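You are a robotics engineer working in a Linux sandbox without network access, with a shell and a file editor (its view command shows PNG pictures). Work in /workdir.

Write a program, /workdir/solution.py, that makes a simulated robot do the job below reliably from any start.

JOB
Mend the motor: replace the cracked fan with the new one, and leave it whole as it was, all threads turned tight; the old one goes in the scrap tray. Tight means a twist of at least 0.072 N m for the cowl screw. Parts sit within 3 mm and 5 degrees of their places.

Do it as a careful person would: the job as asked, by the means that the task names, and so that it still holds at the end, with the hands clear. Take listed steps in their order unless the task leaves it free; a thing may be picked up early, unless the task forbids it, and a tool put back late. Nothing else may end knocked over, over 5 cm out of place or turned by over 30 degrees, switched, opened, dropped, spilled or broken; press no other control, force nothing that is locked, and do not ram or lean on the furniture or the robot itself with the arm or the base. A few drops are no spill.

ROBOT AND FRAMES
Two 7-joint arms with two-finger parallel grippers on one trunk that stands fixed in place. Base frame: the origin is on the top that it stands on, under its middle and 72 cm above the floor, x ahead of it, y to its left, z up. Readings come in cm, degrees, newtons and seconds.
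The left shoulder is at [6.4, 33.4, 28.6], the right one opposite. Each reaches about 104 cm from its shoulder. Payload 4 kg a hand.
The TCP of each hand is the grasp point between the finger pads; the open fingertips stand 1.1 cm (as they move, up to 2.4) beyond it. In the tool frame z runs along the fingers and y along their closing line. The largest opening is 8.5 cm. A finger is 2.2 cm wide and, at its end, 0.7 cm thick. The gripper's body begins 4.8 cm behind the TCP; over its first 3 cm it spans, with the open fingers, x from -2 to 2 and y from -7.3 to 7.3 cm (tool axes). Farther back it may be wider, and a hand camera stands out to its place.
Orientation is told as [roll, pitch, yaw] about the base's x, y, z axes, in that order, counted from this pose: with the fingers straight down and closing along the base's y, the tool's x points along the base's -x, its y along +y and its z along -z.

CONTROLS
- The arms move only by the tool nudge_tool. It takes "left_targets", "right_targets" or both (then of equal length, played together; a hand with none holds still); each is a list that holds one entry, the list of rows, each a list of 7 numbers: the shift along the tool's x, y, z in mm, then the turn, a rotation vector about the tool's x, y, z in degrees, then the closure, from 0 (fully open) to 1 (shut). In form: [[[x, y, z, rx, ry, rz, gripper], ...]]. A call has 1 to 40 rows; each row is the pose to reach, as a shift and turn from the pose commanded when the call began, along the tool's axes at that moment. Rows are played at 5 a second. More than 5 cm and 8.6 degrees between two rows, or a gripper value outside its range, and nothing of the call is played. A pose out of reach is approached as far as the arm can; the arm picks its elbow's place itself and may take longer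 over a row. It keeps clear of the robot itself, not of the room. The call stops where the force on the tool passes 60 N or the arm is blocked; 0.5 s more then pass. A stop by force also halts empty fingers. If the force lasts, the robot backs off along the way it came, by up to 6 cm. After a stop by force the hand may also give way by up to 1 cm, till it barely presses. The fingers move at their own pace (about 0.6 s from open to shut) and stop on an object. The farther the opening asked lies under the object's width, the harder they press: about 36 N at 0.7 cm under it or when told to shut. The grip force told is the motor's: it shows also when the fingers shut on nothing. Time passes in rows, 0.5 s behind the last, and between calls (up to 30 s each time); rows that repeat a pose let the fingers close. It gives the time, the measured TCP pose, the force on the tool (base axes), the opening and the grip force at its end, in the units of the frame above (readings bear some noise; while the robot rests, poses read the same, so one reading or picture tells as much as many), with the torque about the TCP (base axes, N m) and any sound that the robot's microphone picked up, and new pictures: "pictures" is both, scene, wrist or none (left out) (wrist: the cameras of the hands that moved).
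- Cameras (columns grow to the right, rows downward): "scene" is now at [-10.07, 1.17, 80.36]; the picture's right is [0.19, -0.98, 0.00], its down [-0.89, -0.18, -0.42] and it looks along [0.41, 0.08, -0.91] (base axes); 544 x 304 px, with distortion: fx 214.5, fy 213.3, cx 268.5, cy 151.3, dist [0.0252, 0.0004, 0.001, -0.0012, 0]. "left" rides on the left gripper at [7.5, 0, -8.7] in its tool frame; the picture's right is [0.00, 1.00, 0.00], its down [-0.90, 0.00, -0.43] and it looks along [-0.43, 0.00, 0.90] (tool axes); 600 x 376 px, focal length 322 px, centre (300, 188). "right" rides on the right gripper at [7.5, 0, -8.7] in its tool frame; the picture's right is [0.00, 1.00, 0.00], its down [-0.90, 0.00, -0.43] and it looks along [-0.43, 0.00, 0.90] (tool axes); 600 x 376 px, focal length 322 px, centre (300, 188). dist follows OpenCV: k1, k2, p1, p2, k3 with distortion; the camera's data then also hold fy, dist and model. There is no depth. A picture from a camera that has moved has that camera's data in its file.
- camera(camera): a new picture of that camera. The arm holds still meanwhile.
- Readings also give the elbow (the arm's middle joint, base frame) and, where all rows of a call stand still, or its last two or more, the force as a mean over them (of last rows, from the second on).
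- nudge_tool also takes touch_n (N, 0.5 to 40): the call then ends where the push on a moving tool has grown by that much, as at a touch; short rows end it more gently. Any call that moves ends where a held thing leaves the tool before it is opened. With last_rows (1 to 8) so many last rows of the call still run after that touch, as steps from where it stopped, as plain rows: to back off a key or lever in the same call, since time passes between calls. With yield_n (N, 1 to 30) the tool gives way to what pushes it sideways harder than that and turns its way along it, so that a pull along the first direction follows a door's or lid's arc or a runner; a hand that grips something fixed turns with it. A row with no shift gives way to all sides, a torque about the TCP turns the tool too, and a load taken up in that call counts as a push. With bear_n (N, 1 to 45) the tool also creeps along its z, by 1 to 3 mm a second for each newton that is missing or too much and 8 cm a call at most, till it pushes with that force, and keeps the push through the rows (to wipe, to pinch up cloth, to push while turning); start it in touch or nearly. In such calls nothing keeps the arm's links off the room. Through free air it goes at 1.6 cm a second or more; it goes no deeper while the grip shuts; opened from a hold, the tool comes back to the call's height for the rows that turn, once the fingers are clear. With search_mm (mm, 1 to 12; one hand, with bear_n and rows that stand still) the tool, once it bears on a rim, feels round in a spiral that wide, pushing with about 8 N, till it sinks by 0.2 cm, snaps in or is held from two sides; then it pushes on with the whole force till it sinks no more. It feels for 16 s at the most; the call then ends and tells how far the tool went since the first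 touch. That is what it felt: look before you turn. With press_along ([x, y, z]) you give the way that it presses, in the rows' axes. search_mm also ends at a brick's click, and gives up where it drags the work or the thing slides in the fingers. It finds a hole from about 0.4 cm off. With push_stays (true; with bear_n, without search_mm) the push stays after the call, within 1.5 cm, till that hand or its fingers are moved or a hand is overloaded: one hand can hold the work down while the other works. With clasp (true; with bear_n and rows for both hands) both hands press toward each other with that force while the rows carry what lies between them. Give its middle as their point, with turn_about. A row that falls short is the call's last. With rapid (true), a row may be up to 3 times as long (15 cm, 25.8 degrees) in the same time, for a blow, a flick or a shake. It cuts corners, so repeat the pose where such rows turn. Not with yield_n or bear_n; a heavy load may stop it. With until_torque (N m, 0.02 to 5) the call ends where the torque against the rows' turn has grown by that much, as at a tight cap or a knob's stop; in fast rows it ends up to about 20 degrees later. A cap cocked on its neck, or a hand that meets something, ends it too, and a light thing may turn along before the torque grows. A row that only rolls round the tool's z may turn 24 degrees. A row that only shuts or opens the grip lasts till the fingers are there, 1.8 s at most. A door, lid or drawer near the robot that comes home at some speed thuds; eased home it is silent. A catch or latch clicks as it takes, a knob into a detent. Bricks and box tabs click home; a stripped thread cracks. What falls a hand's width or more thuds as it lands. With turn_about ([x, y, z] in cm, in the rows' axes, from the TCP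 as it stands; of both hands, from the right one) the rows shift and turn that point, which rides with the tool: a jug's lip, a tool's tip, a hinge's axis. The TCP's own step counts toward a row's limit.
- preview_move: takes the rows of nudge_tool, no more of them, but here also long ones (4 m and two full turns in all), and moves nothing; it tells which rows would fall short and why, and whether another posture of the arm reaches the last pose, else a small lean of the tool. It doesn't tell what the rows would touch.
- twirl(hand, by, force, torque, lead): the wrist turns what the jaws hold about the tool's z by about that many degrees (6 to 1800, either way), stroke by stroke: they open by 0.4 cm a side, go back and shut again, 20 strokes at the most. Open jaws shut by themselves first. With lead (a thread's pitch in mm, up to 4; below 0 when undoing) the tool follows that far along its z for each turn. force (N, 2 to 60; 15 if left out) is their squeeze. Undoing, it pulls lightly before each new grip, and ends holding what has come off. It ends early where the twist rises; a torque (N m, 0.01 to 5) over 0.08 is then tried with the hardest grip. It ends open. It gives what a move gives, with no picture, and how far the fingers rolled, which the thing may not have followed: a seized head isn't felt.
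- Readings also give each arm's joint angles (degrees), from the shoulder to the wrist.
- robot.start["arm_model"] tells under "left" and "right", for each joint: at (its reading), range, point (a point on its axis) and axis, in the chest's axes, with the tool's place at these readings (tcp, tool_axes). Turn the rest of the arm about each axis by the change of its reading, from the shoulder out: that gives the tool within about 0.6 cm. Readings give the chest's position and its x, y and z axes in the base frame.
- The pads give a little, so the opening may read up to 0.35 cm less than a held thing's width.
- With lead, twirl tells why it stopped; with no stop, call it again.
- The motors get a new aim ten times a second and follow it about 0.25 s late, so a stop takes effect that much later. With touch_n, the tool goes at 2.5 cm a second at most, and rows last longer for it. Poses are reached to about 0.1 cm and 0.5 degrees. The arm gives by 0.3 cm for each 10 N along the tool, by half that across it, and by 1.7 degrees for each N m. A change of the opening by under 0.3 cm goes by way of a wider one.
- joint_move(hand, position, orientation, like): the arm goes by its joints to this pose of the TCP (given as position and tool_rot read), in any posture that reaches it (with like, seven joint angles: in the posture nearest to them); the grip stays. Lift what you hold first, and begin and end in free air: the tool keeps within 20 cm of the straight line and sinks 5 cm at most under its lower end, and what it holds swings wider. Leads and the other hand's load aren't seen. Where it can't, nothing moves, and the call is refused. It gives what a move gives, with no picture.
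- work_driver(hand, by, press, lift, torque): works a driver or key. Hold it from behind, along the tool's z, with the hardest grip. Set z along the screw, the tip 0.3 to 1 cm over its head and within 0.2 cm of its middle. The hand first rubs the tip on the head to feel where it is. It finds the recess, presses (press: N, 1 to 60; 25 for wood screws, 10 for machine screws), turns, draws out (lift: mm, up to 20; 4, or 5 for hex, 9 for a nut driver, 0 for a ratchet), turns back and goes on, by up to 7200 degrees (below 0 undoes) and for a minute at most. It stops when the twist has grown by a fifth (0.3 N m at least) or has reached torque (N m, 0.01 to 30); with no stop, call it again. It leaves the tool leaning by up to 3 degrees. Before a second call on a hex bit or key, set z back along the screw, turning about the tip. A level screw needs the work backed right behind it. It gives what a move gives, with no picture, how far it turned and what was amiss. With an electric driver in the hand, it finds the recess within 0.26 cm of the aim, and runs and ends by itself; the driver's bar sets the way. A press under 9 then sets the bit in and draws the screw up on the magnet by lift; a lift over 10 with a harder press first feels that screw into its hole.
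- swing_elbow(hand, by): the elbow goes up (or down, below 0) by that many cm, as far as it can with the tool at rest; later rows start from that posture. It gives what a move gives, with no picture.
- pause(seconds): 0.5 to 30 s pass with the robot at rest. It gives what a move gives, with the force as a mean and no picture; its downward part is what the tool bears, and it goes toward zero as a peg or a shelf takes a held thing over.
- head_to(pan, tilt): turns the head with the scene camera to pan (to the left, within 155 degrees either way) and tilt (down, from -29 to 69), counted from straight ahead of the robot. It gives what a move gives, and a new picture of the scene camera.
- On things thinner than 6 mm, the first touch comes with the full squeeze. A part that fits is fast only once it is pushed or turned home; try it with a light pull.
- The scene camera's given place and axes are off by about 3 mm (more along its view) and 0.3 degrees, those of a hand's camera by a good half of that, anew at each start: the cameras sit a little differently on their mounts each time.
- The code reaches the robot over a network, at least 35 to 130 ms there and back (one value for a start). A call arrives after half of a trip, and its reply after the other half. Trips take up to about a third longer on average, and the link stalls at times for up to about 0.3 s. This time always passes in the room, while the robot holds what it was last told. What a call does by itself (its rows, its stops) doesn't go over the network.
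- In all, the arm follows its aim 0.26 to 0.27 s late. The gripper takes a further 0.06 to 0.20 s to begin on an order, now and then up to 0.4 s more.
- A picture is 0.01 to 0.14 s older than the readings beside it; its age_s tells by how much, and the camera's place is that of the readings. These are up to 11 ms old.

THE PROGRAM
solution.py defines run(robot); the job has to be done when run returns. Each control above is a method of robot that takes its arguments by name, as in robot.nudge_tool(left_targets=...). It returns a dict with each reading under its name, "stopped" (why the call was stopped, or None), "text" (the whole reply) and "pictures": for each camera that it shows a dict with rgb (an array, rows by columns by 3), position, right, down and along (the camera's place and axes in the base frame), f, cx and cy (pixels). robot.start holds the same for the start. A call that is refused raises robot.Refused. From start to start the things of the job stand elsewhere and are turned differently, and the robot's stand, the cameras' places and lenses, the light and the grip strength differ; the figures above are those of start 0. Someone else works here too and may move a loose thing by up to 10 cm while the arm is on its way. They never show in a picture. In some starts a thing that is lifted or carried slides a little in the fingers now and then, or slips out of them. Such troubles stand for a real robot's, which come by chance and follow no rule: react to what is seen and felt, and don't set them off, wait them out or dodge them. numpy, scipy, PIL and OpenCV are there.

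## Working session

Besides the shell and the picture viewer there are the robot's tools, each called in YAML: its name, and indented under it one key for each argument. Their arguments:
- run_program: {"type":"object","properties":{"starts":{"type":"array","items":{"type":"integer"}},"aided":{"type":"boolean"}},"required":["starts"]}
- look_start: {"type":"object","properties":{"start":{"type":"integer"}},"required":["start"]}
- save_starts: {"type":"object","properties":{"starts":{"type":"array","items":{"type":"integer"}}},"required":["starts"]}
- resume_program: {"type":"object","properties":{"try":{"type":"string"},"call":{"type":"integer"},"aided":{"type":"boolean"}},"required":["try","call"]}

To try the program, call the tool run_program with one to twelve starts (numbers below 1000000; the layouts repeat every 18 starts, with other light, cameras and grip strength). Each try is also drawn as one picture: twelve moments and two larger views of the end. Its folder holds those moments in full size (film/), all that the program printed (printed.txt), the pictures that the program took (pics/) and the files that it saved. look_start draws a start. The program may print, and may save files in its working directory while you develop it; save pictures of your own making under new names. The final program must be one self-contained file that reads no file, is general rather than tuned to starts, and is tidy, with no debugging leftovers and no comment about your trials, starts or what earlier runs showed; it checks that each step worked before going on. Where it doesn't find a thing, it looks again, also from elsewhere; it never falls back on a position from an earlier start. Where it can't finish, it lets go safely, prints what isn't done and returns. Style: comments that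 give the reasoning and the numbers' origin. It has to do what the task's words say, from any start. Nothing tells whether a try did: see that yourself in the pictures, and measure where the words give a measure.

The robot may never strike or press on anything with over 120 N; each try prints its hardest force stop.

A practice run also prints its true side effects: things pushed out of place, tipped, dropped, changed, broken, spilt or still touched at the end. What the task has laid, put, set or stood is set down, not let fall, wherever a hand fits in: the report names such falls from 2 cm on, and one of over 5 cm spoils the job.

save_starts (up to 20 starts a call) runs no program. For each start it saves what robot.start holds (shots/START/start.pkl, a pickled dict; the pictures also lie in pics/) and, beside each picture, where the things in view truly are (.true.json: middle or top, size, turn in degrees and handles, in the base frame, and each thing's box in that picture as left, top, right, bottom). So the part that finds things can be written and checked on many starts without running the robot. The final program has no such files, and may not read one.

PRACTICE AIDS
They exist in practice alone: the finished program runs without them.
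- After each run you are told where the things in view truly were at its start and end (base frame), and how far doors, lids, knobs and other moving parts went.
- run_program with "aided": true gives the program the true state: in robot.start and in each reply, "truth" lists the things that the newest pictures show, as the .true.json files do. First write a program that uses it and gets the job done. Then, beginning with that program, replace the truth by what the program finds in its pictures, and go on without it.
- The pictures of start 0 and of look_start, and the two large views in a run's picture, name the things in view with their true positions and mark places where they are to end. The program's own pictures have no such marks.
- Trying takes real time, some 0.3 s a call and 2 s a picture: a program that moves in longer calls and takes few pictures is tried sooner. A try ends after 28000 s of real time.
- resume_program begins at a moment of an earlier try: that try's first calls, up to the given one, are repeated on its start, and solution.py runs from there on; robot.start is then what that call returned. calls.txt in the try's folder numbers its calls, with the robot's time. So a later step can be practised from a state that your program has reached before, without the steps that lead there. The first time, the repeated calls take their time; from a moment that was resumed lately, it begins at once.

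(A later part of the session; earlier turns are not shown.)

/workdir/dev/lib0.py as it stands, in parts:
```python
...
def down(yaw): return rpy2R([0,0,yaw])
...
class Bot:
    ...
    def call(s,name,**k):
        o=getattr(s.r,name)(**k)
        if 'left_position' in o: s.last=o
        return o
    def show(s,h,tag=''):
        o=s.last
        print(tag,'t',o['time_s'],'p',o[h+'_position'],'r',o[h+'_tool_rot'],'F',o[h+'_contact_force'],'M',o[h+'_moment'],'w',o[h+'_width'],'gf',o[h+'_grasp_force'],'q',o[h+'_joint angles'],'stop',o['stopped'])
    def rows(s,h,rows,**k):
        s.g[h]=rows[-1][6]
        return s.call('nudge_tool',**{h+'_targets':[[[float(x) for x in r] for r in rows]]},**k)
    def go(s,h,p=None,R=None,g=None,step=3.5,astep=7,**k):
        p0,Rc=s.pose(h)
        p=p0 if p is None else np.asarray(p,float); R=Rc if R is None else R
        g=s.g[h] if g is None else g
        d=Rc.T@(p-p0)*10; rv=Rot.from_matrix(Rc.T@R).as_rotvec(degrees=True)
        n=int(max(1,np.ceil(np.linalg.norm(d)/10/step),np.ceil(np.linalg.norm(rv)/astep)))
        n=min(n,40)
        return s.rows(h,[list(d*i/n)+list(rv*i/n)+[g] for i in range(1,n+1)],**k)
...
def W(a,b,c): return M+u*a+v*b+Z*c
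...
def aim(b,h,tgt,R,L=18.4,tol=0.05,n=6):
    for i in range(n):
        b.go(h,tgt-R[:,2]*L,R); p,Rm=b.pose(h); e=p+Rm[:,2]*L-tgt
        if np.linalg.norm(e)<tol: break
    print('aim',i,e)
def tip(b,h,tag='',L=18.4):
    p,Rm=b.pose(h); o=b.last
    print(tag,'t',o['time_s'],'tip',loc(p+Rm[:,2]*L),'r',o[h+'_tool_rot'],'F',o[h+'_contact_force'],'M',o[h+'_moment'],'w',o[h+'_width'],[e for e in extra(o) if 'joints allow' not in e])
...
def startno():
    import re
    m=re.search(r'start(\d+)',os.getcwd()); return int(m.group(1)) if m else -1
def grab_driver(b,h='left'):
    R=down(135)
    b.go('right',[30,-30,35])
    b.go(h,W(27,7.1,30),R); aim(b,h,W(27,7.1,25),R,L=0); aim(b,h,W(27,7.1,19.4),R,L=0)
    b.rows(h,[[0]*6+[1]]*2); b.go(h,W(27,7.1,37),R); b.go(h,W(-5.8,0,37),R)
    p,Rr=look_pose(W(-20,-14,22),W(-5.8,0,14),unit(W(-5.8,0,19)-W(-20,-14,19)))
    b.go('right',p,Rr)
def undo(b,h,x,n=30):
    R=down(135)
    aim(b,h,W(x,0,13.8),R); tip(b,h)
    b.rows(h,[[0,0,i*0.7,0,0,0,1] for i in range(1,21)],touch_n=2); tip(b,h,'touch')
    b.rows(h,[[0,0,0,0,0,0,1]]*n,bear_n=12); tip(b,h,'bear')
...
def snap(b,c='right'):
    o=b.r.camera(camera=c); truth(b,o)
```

run_program:
  starts: [0,18,36,54]
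  aided: true

```text
start 0: the program ran to its end; ended at 140 s after 30 calls; force stops 0; side effects: ret driver power is still touched; picture: runs/010_start0/film.png
truly, at the start (base frame, cm): new fan middle [25.9, 0.1, 1.1], turned -24.0 degrees; fan cowl middle [37.5, 12.0, 14.7], turned 45.0 degrees; cowl screw middle [33.4, 7.9, 12.5], turned 45.0 degrees; cowl screw middle [41.6, 16.1, 12.5], turned 45.0 degrees; cracked fan middle [37.5, 12.0, 14.0], turned 45.0 degrees; scrap tray top [10.1, 13.0, 0.4], turned -26.0 degrees; electric cross screwdriver middle [51.5, 36.2, 15.9], turned 45.0 degrees; way bar (green end pushed in: it drives in; red: o middle [51.2, 36.5, 10.8], slid to -0.5 (shut -0.5, open 0.5); leaflet middle [34.4, 47.5, 13.3], turned 34.0 degrees
truly, at the end (base frame, cm): new fan middle [25.9, 0.1, 1.1], turned -24.0 degrees; fan cowl middle [37.5, 12.0, 14.7], turned 45.0 degrees; cowl screw middle [33.4, 8.0, 13.0], turned -133.0 degrees; cracked fan middle [37.5, 12.0, 14.0], turned 45.0 degrees; scrap tray top [10.1, 13.0, 0.4], turned -26.0 degrees; electric cross screwdriver middle [33.3, 8.1, 30.8], turned 111.0 degrees; electric cross screwdriver shaft middle [33.3, 8.0, 20.4], turned to 4792.7 degrees (shut 0.0, open 360.0); way bar (green end pushed in: it drives in; red: o middle [32.9, 7.9, 25.7], slid to -0.5 (shut -0.5, open 0.5); scrap tray middle [10.1, 13.0, 2.0], turned 64.0 degrees
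truly, parts that move: way bar (green end pushed in: it drives in; red: o slides from -5 (shut) to 5 (open) mm: -5 at the start, -5 to -5 on the way, -5 at the end; electric cross screwdriver shaft turns from 0 (shut) to 360 (open) degrees: 3326.4 at the start, 3326.4 to 4792.7 on the way, 4792.7 at the end
/workdir/runs/010_start0 Mon Dec 21 18:38:27 2026 ['.link', 'solution.py', 'printed.txt', 'pics']
[('new fan', [25.9, 0.1, 1.1]), ('fan cowl', [37.5, 12.0, 14.7]), ('cowl screw', [33.4, 7.9, 12.5]), ('cowl screw', [41.6, 16.1, 12.5]), ('cracked fan', [37.5, 12.0, 14.0]), ('scrap tray', None), ('electric cross screwdriver', [51.5, 36.2, 15.9]), ('way bar (green end pushed in: it drives in; red: o', [51.2, 36.5, 10.8]), ('leaflet', [34.4, 47.5, 13.3])]
aim 5 [0.02 0.03 0.02]
aim 3 [-0.   -0.    0.01]
aim 5 [-0.01 -0.02 -0.08]
 t 31.8 tip [-5.82 -0.01 13.72] r [0.3, -0.1, 135.1] F [-0.2, 0.4, -2.5] M [-0.02, 0.0, 0.0] w 4.19 []
touch t 34.3 tip [-5.81  0.08 13.37] r [0.2, -0.1, 135.1] F [0.1, 0.7, -3.6] M [0.04, -0.04, 0.0] w 4.19 ["stopped in row 10 (left hand): the force on the tool changed by as much as was asked; the commanded pose now lies on the row's line, as far along as the tool got"]
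bear t 40.9 tip [-5.83  0.04 13.83] r [0.2, -0.4, 135.0] F [-0.6, 1.5, 7.2] M [0.22, 0.05, 0.03] w 4.19 []
    cowl screw [33.4, 7.9, 13.0] 130.0 0
    cowl screw [41.6, 16.1, 12.5] 45.0 0
wd t 135.2 tip [-5.8   0.13 14.01] r [0.1, -0.5, -159.0] F [0.5, -0.2, -3.7] M [-0.02, -0.02, -0.01] w 4.19 ['turned: 0.0', 'stopped: the bit has found no recess']
    cowl screw [33.4, 8.0, 13.1] -136.0 0
    cowl screw [41.6, 16.1, 12.5] 45.0 0
up t 139.9 tip [-5.8   0.17 15.98] r [0.1, -0.5, -159.0] F [0.1, -0.3, -3.3] M [-0.01, 0.0, -0.02] w 4.19 []
    cowl screw [33.4, 8.0, 13.0] -133.0 0
    cowl screw [41.6, 16.1, 12.5] 45.0 0
    cowl screw [33.4, 8.0, 13.0] -133.0 0
Mon Dec 21 18:42:18 2026

start 18: the program ran to its end; ended at 153 s after 27 calls; force stops 0; side effects: ret driver power is still touched; picture: runs/010_start18/film.png
truly, at the start (base frame, cm): new fan middle [25.9, 0.1, 1.1], turned -24.0 degrees; fan cowl middle [37.5, 12.0, 14.7], turned 45.0 degrees; cowl screw middle [33.4, 7.9, 12.5], turned 45.0 degrees; cowl screw middle [41.6, 16.1, 12.5], turned 45.0 degrees; cracked fan middle [37.5, 12.0, 14.0], turned 45.0 degrees; scrap tray top [10.1, 13.0, 0.4], turned -26.0 degrees; electric cross screwdriver middle [51.5, 36.2, 15.9], turned 45.0 degrees; way bar (green end pushed in: it drives in; red: o middle [51.2, 36.5, 10.8], slid to -0.5 (shut -0.5, open 0.5); leaflet middle [34.4, 47.5, 13.3], turned 34.0 degrees
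truly, at the end (base frame, cm): new fan middle [25.9, 0.1, 1.1], turned -24.0 degrees; fan cowl middle [37.5, 12.0, 14.7], turned 45.0 degrees; cowl screw middle [33.4, 8.0, 13.0], turned 128.0 degrees; cracked fan middle [37.5, 12.0, 14.0], turned 45.0 degrees; scrap tray top [10.1, 13.0, 0.4], turned -26.0 degrees; electric cross screwdriver middle [33.1, 7.7, 30.8], turned 111.0 degrees; electric cross screwdriver shaft middle [33.2, 7.9, 20.4], turned to 4427.0 degrees (shut 0.0, open 360.0); way bar (green end pushed in: it drives in; red: o middle [32.7, 7.6, 25.8], slid to -0.5 (shut -0.5, open 0.5); scrap tray middle [10.1, 13.0, 2.0], turned 64.0 degrees
truly, parts that move: way bar (green end pushed in: it drives in; red: o slides from -5 (shut) to 5 (open) mm: -5 at the start, -5 to -5 on the way, -5 at the end; electric cross screwdriver shaft turns from 0 (shut) to 360 (open) degrees: -0 at the start, -0 to 4427 on the way, 4427 at the end
/workdir/runs/010_start18 Mon Dec 21 18:38:27 2026 ['.link', 'solution.py', 'printed.txt', 'pics']
[('new fan', [25.9, 0.1, 1.1]), ('fan cowl', [37.5, 12.0, 14.7]), ('cowl screw', [33.4, 7.9, 12.5]), ('cowl screw', [41.6, 16.1, 12.5]), ('cracked fan', [37.5, 12.0, 14.0]), ('scrap tray', None), ('electric cross screwdriver', [51.5, 36.2, 15.9]), ('way bar (green end pushed in: it drives in; red: o', [51.2, 36.5, 10.8]), ('leaflet', [34.4, 47.5, 13.3])]
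aim 1 [-0.01 -0.02 -0.02]
aim 5 [-0.05  0.01 -0.06]
aim 5 [-0.09  0.04  0.  ]
wd t 53.6 tip [-5.73  0.31 13.86] r [-0.6, -0.6, 134.9] F [0.4, 0.1, -3.6] M [-0.03, 0.0, 0.0] w 4.29 ['turned: 0.0', 'stopped: it comes no further out']
    cowl screw [33.3, 8.0, 13.0] 154.0 0
    cowl screw [41.6, 16.1, 12.5] 45.0 0
wd t 147.6 tip [-5.94  0.2  13.9 ] r [-0.9, -0.3, -159.2] F [0.2, -0.8, -3.7] M [-0.02, 0.03, -0.01] w 4.23 ['turned: 0.0', 'stopped: the bit has found no recess']
    cowl screw [33.4, 8.0, 13.0] 128.0 0
    cowl screw [41.6, 16.1, 12.5] 45.0 0
up t 152.3 tip [-6.09  0.33 15.98] r [-0.9, -0.3, -159.2] F [0.5, 0.3, -3.5] M [-0.01, 0.02, -0.04] w 4.23 []
    cowl screw [33.4, 8.0, 13.0] 128.0 0
    cowl screw [41.6, 16.1, 12.5] 45.0 0
    cowl screw [33.4, 8.0, 13.0] 128.0 0
Mon Dec 21 18:42:31 2026

start 36: the program ran to its end; ended at 67 s after 34 calls; force stops 0; side effects: none; picture: runs/010_start36/film.png
truly, at the start (base frame, cm): new fan middle [25.9, 0.1, 1.1], turned -24.0 degrees; fan cowl middle [37.5, 12.0, 14.7], turned 45.0 degrees; cowl screw middle [33.4, 7.9, 12.5], turned 45.0 degrees; cowl screw middle [41.6, 16.1, 12.5], turned 45.0 degrees; cracked fan middle [37.5, 12.0, 14.0], turned 45.0 degrees; scrap tray top [10.1, 13.0, 0.4], turned -26.0 degrees; electric cross screwdriver middle [51.5, 36.2, 15.9], turned 45.0 degrees; way bar (green end pushed in: it drives in; red: o middle [51.2, 36.5, 10.8], slid to -0.5 (shut -0.5, open 0.5); leaflet middle [34.4, 47.5, 13.3], turned 34.0 degrees; electric cross screwdriver shaft middle [51.6, 36.1, 5.5], turned to -0.0 degrees (shut 0.0, open 360.0)
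truly, at the end (base frame, cm): new fan middle [25.9, 0.1, 1.1], turned -24.0 degrees; fan cowl middle [37.5, 12.0, 14.7], turned 45.0 degrees; cowl screw middle [33.4, 7.9, 12.5], turned 45.0 degrees; cowl screw middle [41.6, 16.1, 12.5], turned 46.0 degrees; cracked fan middle [37.5, 12.0, 14.0], turned 45.0 degrees; scrap tray top [10.1, 13.0, 0.4], turned -26.0 degrees; electric cross screwdriver shaft middle [42.2, 21.4, 2.8], turned to 2250.3 degrees (shut 0.0, open 360.0); way bar (green end pushed in: it drives in; red: o middle [46.7, 18.5, 3.1], slid to -0.5 (shut -0.5, open 0.5); electric cross screwdriver middle [50.5, 15.2, 2.8], turned 53.0 degrees; scrap tray middle [10.1, 13.0, 2.0], turned 64.0 degrees; leaflet middle [34.4, 47.5, 13.3], turned 34.0 degrees
truly, parts that move: way bar (green end pushed in: it drives in; red: o slides from -5 (shut) to 5 (open) mm: -5 at the start, -5 to -5 on the way, -5 at the end; electric cross screwdriver shaft turns from 0 (shut) to 360 (open) degrees: -0 at the start, -0 to 2250.3 on the way, 2250.3 at the end
/workdir/runs/010_start36 Mon Dec 21 18:38:27 2026 ['.link', 'solution.py', 'printed.txt', 'pics']
[('new fan', [25.9, 0.1, 1.1]), ('fan cowl', [37.5, 12.0, 14.7]), ('cowl screw', [33.4, 7.9, 12.5]), ('cowl screw', [41.6, 16.1, 12.5]), ('cracked fan', [37.5, 12.0, 14.0]), ('scrap tray', None), ('electric cross screwdriver', [51.5, 36.2, 15.9]), ('way bar (green end pushed in: it drives in; red: o', [51.2, 36.5, 10.8]), ('leaflet', [34.4, 47.5, 13.3]), ('electric cross screwdriver shaft', [51.6, 36.1, 5.5])]
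aim 5 [-0.02 -0.06  0.05]
aim 2 [ 0.01 -0.01  0.04]
aim 5 [-0.01  0.01  0.08]
 t 31.1 tip [ 5.8   0.01 13.88] r [0.0, 0.0, 134.9] F [-0.4, -0.7, 0.5] M [0.0, 0.0, 0.0] w 0.0 []
touch t 35.7 tip [ 5.75  0.01 12.43] r [0.0, -0.1, 134.9] F [0.8, 1.2, 0.1] M [0.01, 0.0, 0.02] w 0.0 []
bear t 42.3 tip [ 5.78 -0.    4.43] r [0.0, 0.0, 134.9] F [-0.7, 0.8, 0.1] M [0.03, -0.02, 0.0] w 0.0 []
    cowl screw [33.4, 7.9, 12.5] 45.0 0
    cowl screw [41.6, 16.1, 12.5] 46.0 0
aim 1 [ 0.01 -0.03  0.01]
 t 51.2 tip [-5.82 -0.03 13.81] r [-0.1, 0.1, 134.9] F [0.1, 0.3, 0.1] M [-0.01, 0.0, 0.0] w 0.0 []
touch t 55.8 tip [-5.74  0.07 12.39] r [-0.1, 0.1, 134.9] F [0.0, -0.1, -0.5] M [-0.01, -0.02, 0.03] w 0.0 []
bear t 62.4 tip [-5.82  0.    4.45] r [-0.1, 0.1, 134.9] F [-0.1, -0.8, 1.0] M [0.02, -0.02, 0.0] w 0.0 []
    cowl screw [33.4, 7.9, 12.5] 45.0 0
    cowl screw [41.6, 16.1, 12.5] 46.0 0
up t 67.1 tip [-5.77  0.05  6.37] r [-0.1, 0.1, 134.9] F [1.3, -0.7, 0.3] M [0.02, -0.04, 0.02] w 0.0 []
    cowl screw [33.4, 7.9, 12.5] 45.0 0
    cowl screw [41.6, 16.1, 12.5] 46.0 0
    cowl screw [33.4, 7.9, 12.5] 45.0 0
    cowl screw [41.6, 16.1, 12.5] 46.0 0
Mon Dec 21 18:39:46 2026

start 54: the program ran to its end; ended at 56 s after 33 calls; force stops 0; side effects: ret driver power is still touched; picture: runs/010_start54/film.png
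truly, at the start (base frame, cm): new fan middle [25.9, 0.1, 1.1], turned -24.0 degrees; fan cowl middle [37.5, 12.0, 14.7], turned 45.0 degrees; cowl screw middle [33.4, 7.9, 12.5], turned 45.0 degrees; cowl screw middle [41.6, 16.1, 12.5], turned 45.0 degrees; cracked fan middle [37.5, 12.0, 14.0], turned 45.0 degrees; scrap tray top [10.1, 13.0, 0.4], turned -26.0 degrees; electric cross screwdriver middle [51.5, 36.2, 15.9], turned 45.0 degrees; way bar (green end pushed in: it drives in; red: o middle [51.2, 36.5, 10.8], slid to -0.5 (shut -0.5, open 0.5); leaflet middle [34.4, 47.5, 13.3], turned 34.0 degrees; scrap tray middle [10.1, 13.0, 2.0], turned 64.0 degrees
truly, at the end (base frame, cm): new fan middle [25.9, 0.1, 1.1], turned -24.0 degrees; fan cowl middle [37.5, 12.0, 14.7], turned 45.0 degrees; cowl screw middle [33.4, 7.9, 13.0], turned 82.0 degrees; cracked fan middle [37.5, 12.0, 14.0], turned 45.0 degrees; scrap tray top [10.1, 13.0, 0.4], turned -26.0 degrees; electric cross screwdriver middle [33.4, 7.7, 31.2], turned 135.0 degrees; electric cross screwdriver shaft middle [33.4, 7.7, 20.8], turned to 3623.9 degrees (shut 0.0, open 360.0); way bar (green end pushed in: it drives in; red: o middle [33.1, 7.4, 26.1], slid to -0.5 (shut -0.5, open 0.5); scrap tray middle [10.1, 13.0, 2.0], turned 64.0 degrees
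truly, parts that move: way bar (green end pushed in: it drives in; red: o slides from -5 (shut) to 5 (open) mm: -5 at the start, -5 to -5 on the way, -5 at the end; electric cross screwdriver shaft turns from 0 (shut) to 360 (open) degrees: 3329.8 at the start, 3329.8 to 3623.9 on the way, 3623.9 at the end
/workdir/runs/010_start54 Mon Dec 21 18:38:27 2026 ['.link', 'solution.py', 'printed.txt', 'pics']
[('new fan', [25.9, 0.1, 1.1]), ('fan cowl', [37.5, 12.0, 14.7]), ('cowl screw', [33.4, 7.9, 12.5]), ('cowl screw', [41.6, 16.1, 12.5]), ('cracked fan', [37.5, 12.0, 14.0]), ('scrap tray', None), ('electric cross screwdriver', [51.5, 36.2, 15.9]), ('way bar (green end pushed in: it drives in; red: o', [51.2, 36.5, 10.8]), ('leaflet', [34.4, 47.5, 13.3]), ('scrap tray', [10.1, 13.0, 2.0])]
aim 5 [-0.07  0.03 -0.12]
aim 5 [-0.03 -0.05 -0.04]
aim 5 [ 0.03  0.06 -0.05]
 t 34.3 tip [-5.74  0.02 13.75] r [-0.2, 0.0, 135.3] F [-0.1, -0.2, -3.1] M [0.0, 0.03, -0.01] w 4.26 []
touch t 35.9 tip [-5.82 -0.1  13.6 ] r [-0.1, -0.1, 135.3] F [-0.8, -0.8, -3.5] M [-0.02, 0.04, 0.02] w 4.26 ["stopped in row 5 (left hand): the force on the tool changed by as much as was asked; the commanded pose now lies on the row's line, as far along as the tool got"]
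bear t 42.6 tip [-5.91 -0.01 13.77] r [-0.1, -0.3, 135.2] F [-2.3, 1.2, 8.9] M [0.25, 0.31, -0.05] w 4.26 []
    cowl screw [33.4, 7.9, 13.0] 132.0 0
    cowl screw [41.6, 16.1, 12.5] 45.0 0
bear1 t 44.6 tip [-5.88 -0.02 13.78] r [-0.1, -0.2, 135.3] F [-0.6, -0.4, -3.1] M [0.03, 0.09, -0.02] w 4.26 []
roll t 51.2 tip [-5.81 -0.24 14.19] r [0.2, -0.1, -135.1] F [-0.6, 0.3, -3.6] M [0.02, 0.0, 0.0] w 4.26 []
    cowl screw [33.4, 7.9, 13.0] 82.0 0
    cowl screw [41.6, 16.1, 12.5] 45.0 0
up t 56.0 tip [-5.84 -0.2  16.26] r [0.2, -0.1, -135.1] F [0.5, -0.7, -4.0] M [-0.01, 0.0, -0.01] w 4.26 []
    cowl screw [33.4, 7.9, 13.0] 82.0 0
    cowl screw [41.6, 16.1, 12.5] 45.0 0
    cowl screw [33.4, 7.9, 13.0] 82.0 0
Mon Dec 21 18:39:55 2026
```

```bash
cd /workdir; ls runs
```

```text
002_start1
003_start0
004_start0
005_start0
006_start0
007_start0
008_start0
009_start0
010_start0
010_start18
010_start36
010_start54
```

```bash
cd /workdir; cat runs/010_start36/calls.txt | head -n 22 | tr '\n' ';'; ls runs/010_start36/film
```

```text
1 2.4 s nudge_tool;2 7.1 s nudge_tool;3 8.2 s nudge_tool;4 9.0 s nudge_tool;5 9.8 s nudge_tool;6 10.6 s nudge_tool;7 11.4 s nudge_tool;8 12.2 s nudge_tool;9 13.2 s nudge_tool;10 14.0 s nudge_tool;11 14.8 s nudge_tool;12 16.4 s nudge_tool;13 18.2 s nudge_tool;14 20.8 s nudge_tool;15 24.4 s nudge_tool;16 26.3 s nudge_tool;17 27.6 s nudge_tool;18 28.7 s nudge_tool;19 29.5 s nudge_tool;20 30.3 s nudge_tool;21 31.1 s nudge_tool;22 35.7 s nudge_tool;00_0s.png
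01_7s.png
02_12s.png
03_18s.png
04_24s.png
05_30s.png
06_36s.png
07_42s.png
08_48s.png
09_56s.png
10_62s.png
11_67s.png
```

View /workdir/runs/010_start36/film.png

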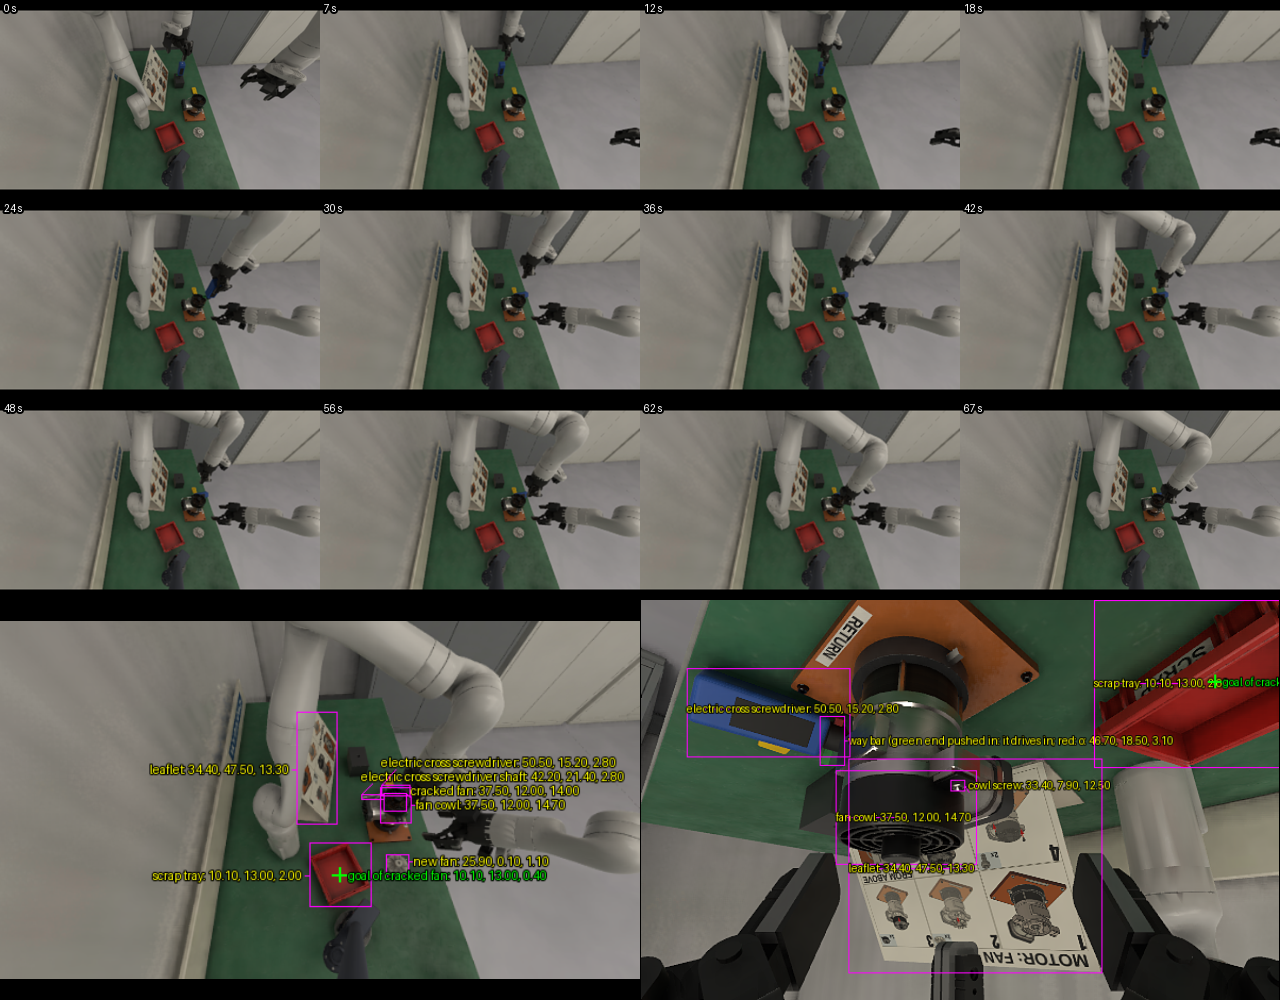

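```bash
cd /workdir; cat dev/lib0.py > solution.py; cat >> solution.py <<'E'
def run(robot):
    k=startno()//18
    b=Bot(robot); h='left'; R=down(135)
    grab_driver(b)
    S=[0,0,0,0,0,0,1]
    if k in (0,1):
        undo(b,h,-5.8); snap(b); b.rows(h,[[0,0,-i*2,0,0,0,1] for i in range(1,6)]); aim(b,h,W(-5.8,0,14.65),R)
        b.call('work_driver',hand=h,by=-360 if k==0 else 360,press=5 if k==0 else 7,lift=20); tip(b,h,'wd'); snap(b)
    elif k==2:
        undo(b,h,-5.8); snap(b)
        b.rows(h,[S]*6,bear_n=4); tip(b,h,'bear4')
        b.rows(h,[[0,0,0,0,0,-i*4,1] for i in range(1,31)],bear_n=4); tip(b,h,'roll'); snap(b)
    elif k==3:
        undo(b,h,-5.8); snap(b); b.rows(h,[[0,0,-i*3,0,0,0,1] for i in range(1,21)])
        b.go(h,W(20,0,40),R)
        r='right'; Rr=down(45)
        b.go(r,W(-12,-5,28)); b.go(r,W(-6.2,0,22),Rr,g=0.78); aim(b,r,W(-6.2,0,18),Rr,L=0); aim(b,r,W(-6.2,0,15.5),Rr,L=0); b.show(r); snap(b)
        b.rows(r,[S]*3); b.show(r); snap(b)
        for i in range(6):
            b.rows(r,[[0,0,-j*0.5,0,0,0,1] for j in [1,2,2,2,2,2]]); b.show(r)
        snap(b)
        b.rows(r,[[0,0,-i*2,0,0,0,1] for i in range(1,11)]); b.show(r); snap(b); return
    elif k==4:
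        aim(b,h,W(-5.8,0,14.1),R)
        b.call('work_driver',hand=h,by=-3600,press=12,lift=4); tip(b,h,'wd'); snap(b)
        b.rows(h,[[0,0,-i*2,0,0,0,1] for i in range(1,4)]);aim(b,h,W(-5.8,0,14.65),R)
        b.call('work_driver',hand=h,by=-90,press=3,lift=12); tip(b,h,'wd'); snap(b)
    elif k==5:
        undo(b,h,-5.8); 
        b.rows(h,[S]*10,bear_n=20); tip(b,h,'bear20')
        b.rows(h,[[0,0,-20,0,0,0,1]]); tip(b,h,'fast'); snap(b)
    elif k==6:
        undo(b,h,-5.8); 
        for f in [10,9,8,7,6,5]:
            b.rows(h,[S]*6,bear_n=f); tip(b,h,'bear%d'%f); snap(b)
    elif k==7:
        undo(b,h,-5.8); 
        b.rows(h,[S]*6,bear_n=2); tip(b,h,'bear2')
        b.rows(h,[[0.8*np.cos(i*0.8),0.8*np.sin(i*0.8),-i*0.1,0,0,0,1] for i in range(1,41)]); tip(b,h,'wiggle'); snap(b)
    b.rows(h,[[0,0,-i*1,0,0,0,1] for i in range(1,21)]); tip(b,h,'up'); snap(b)
E
```

```text
(no output)
```

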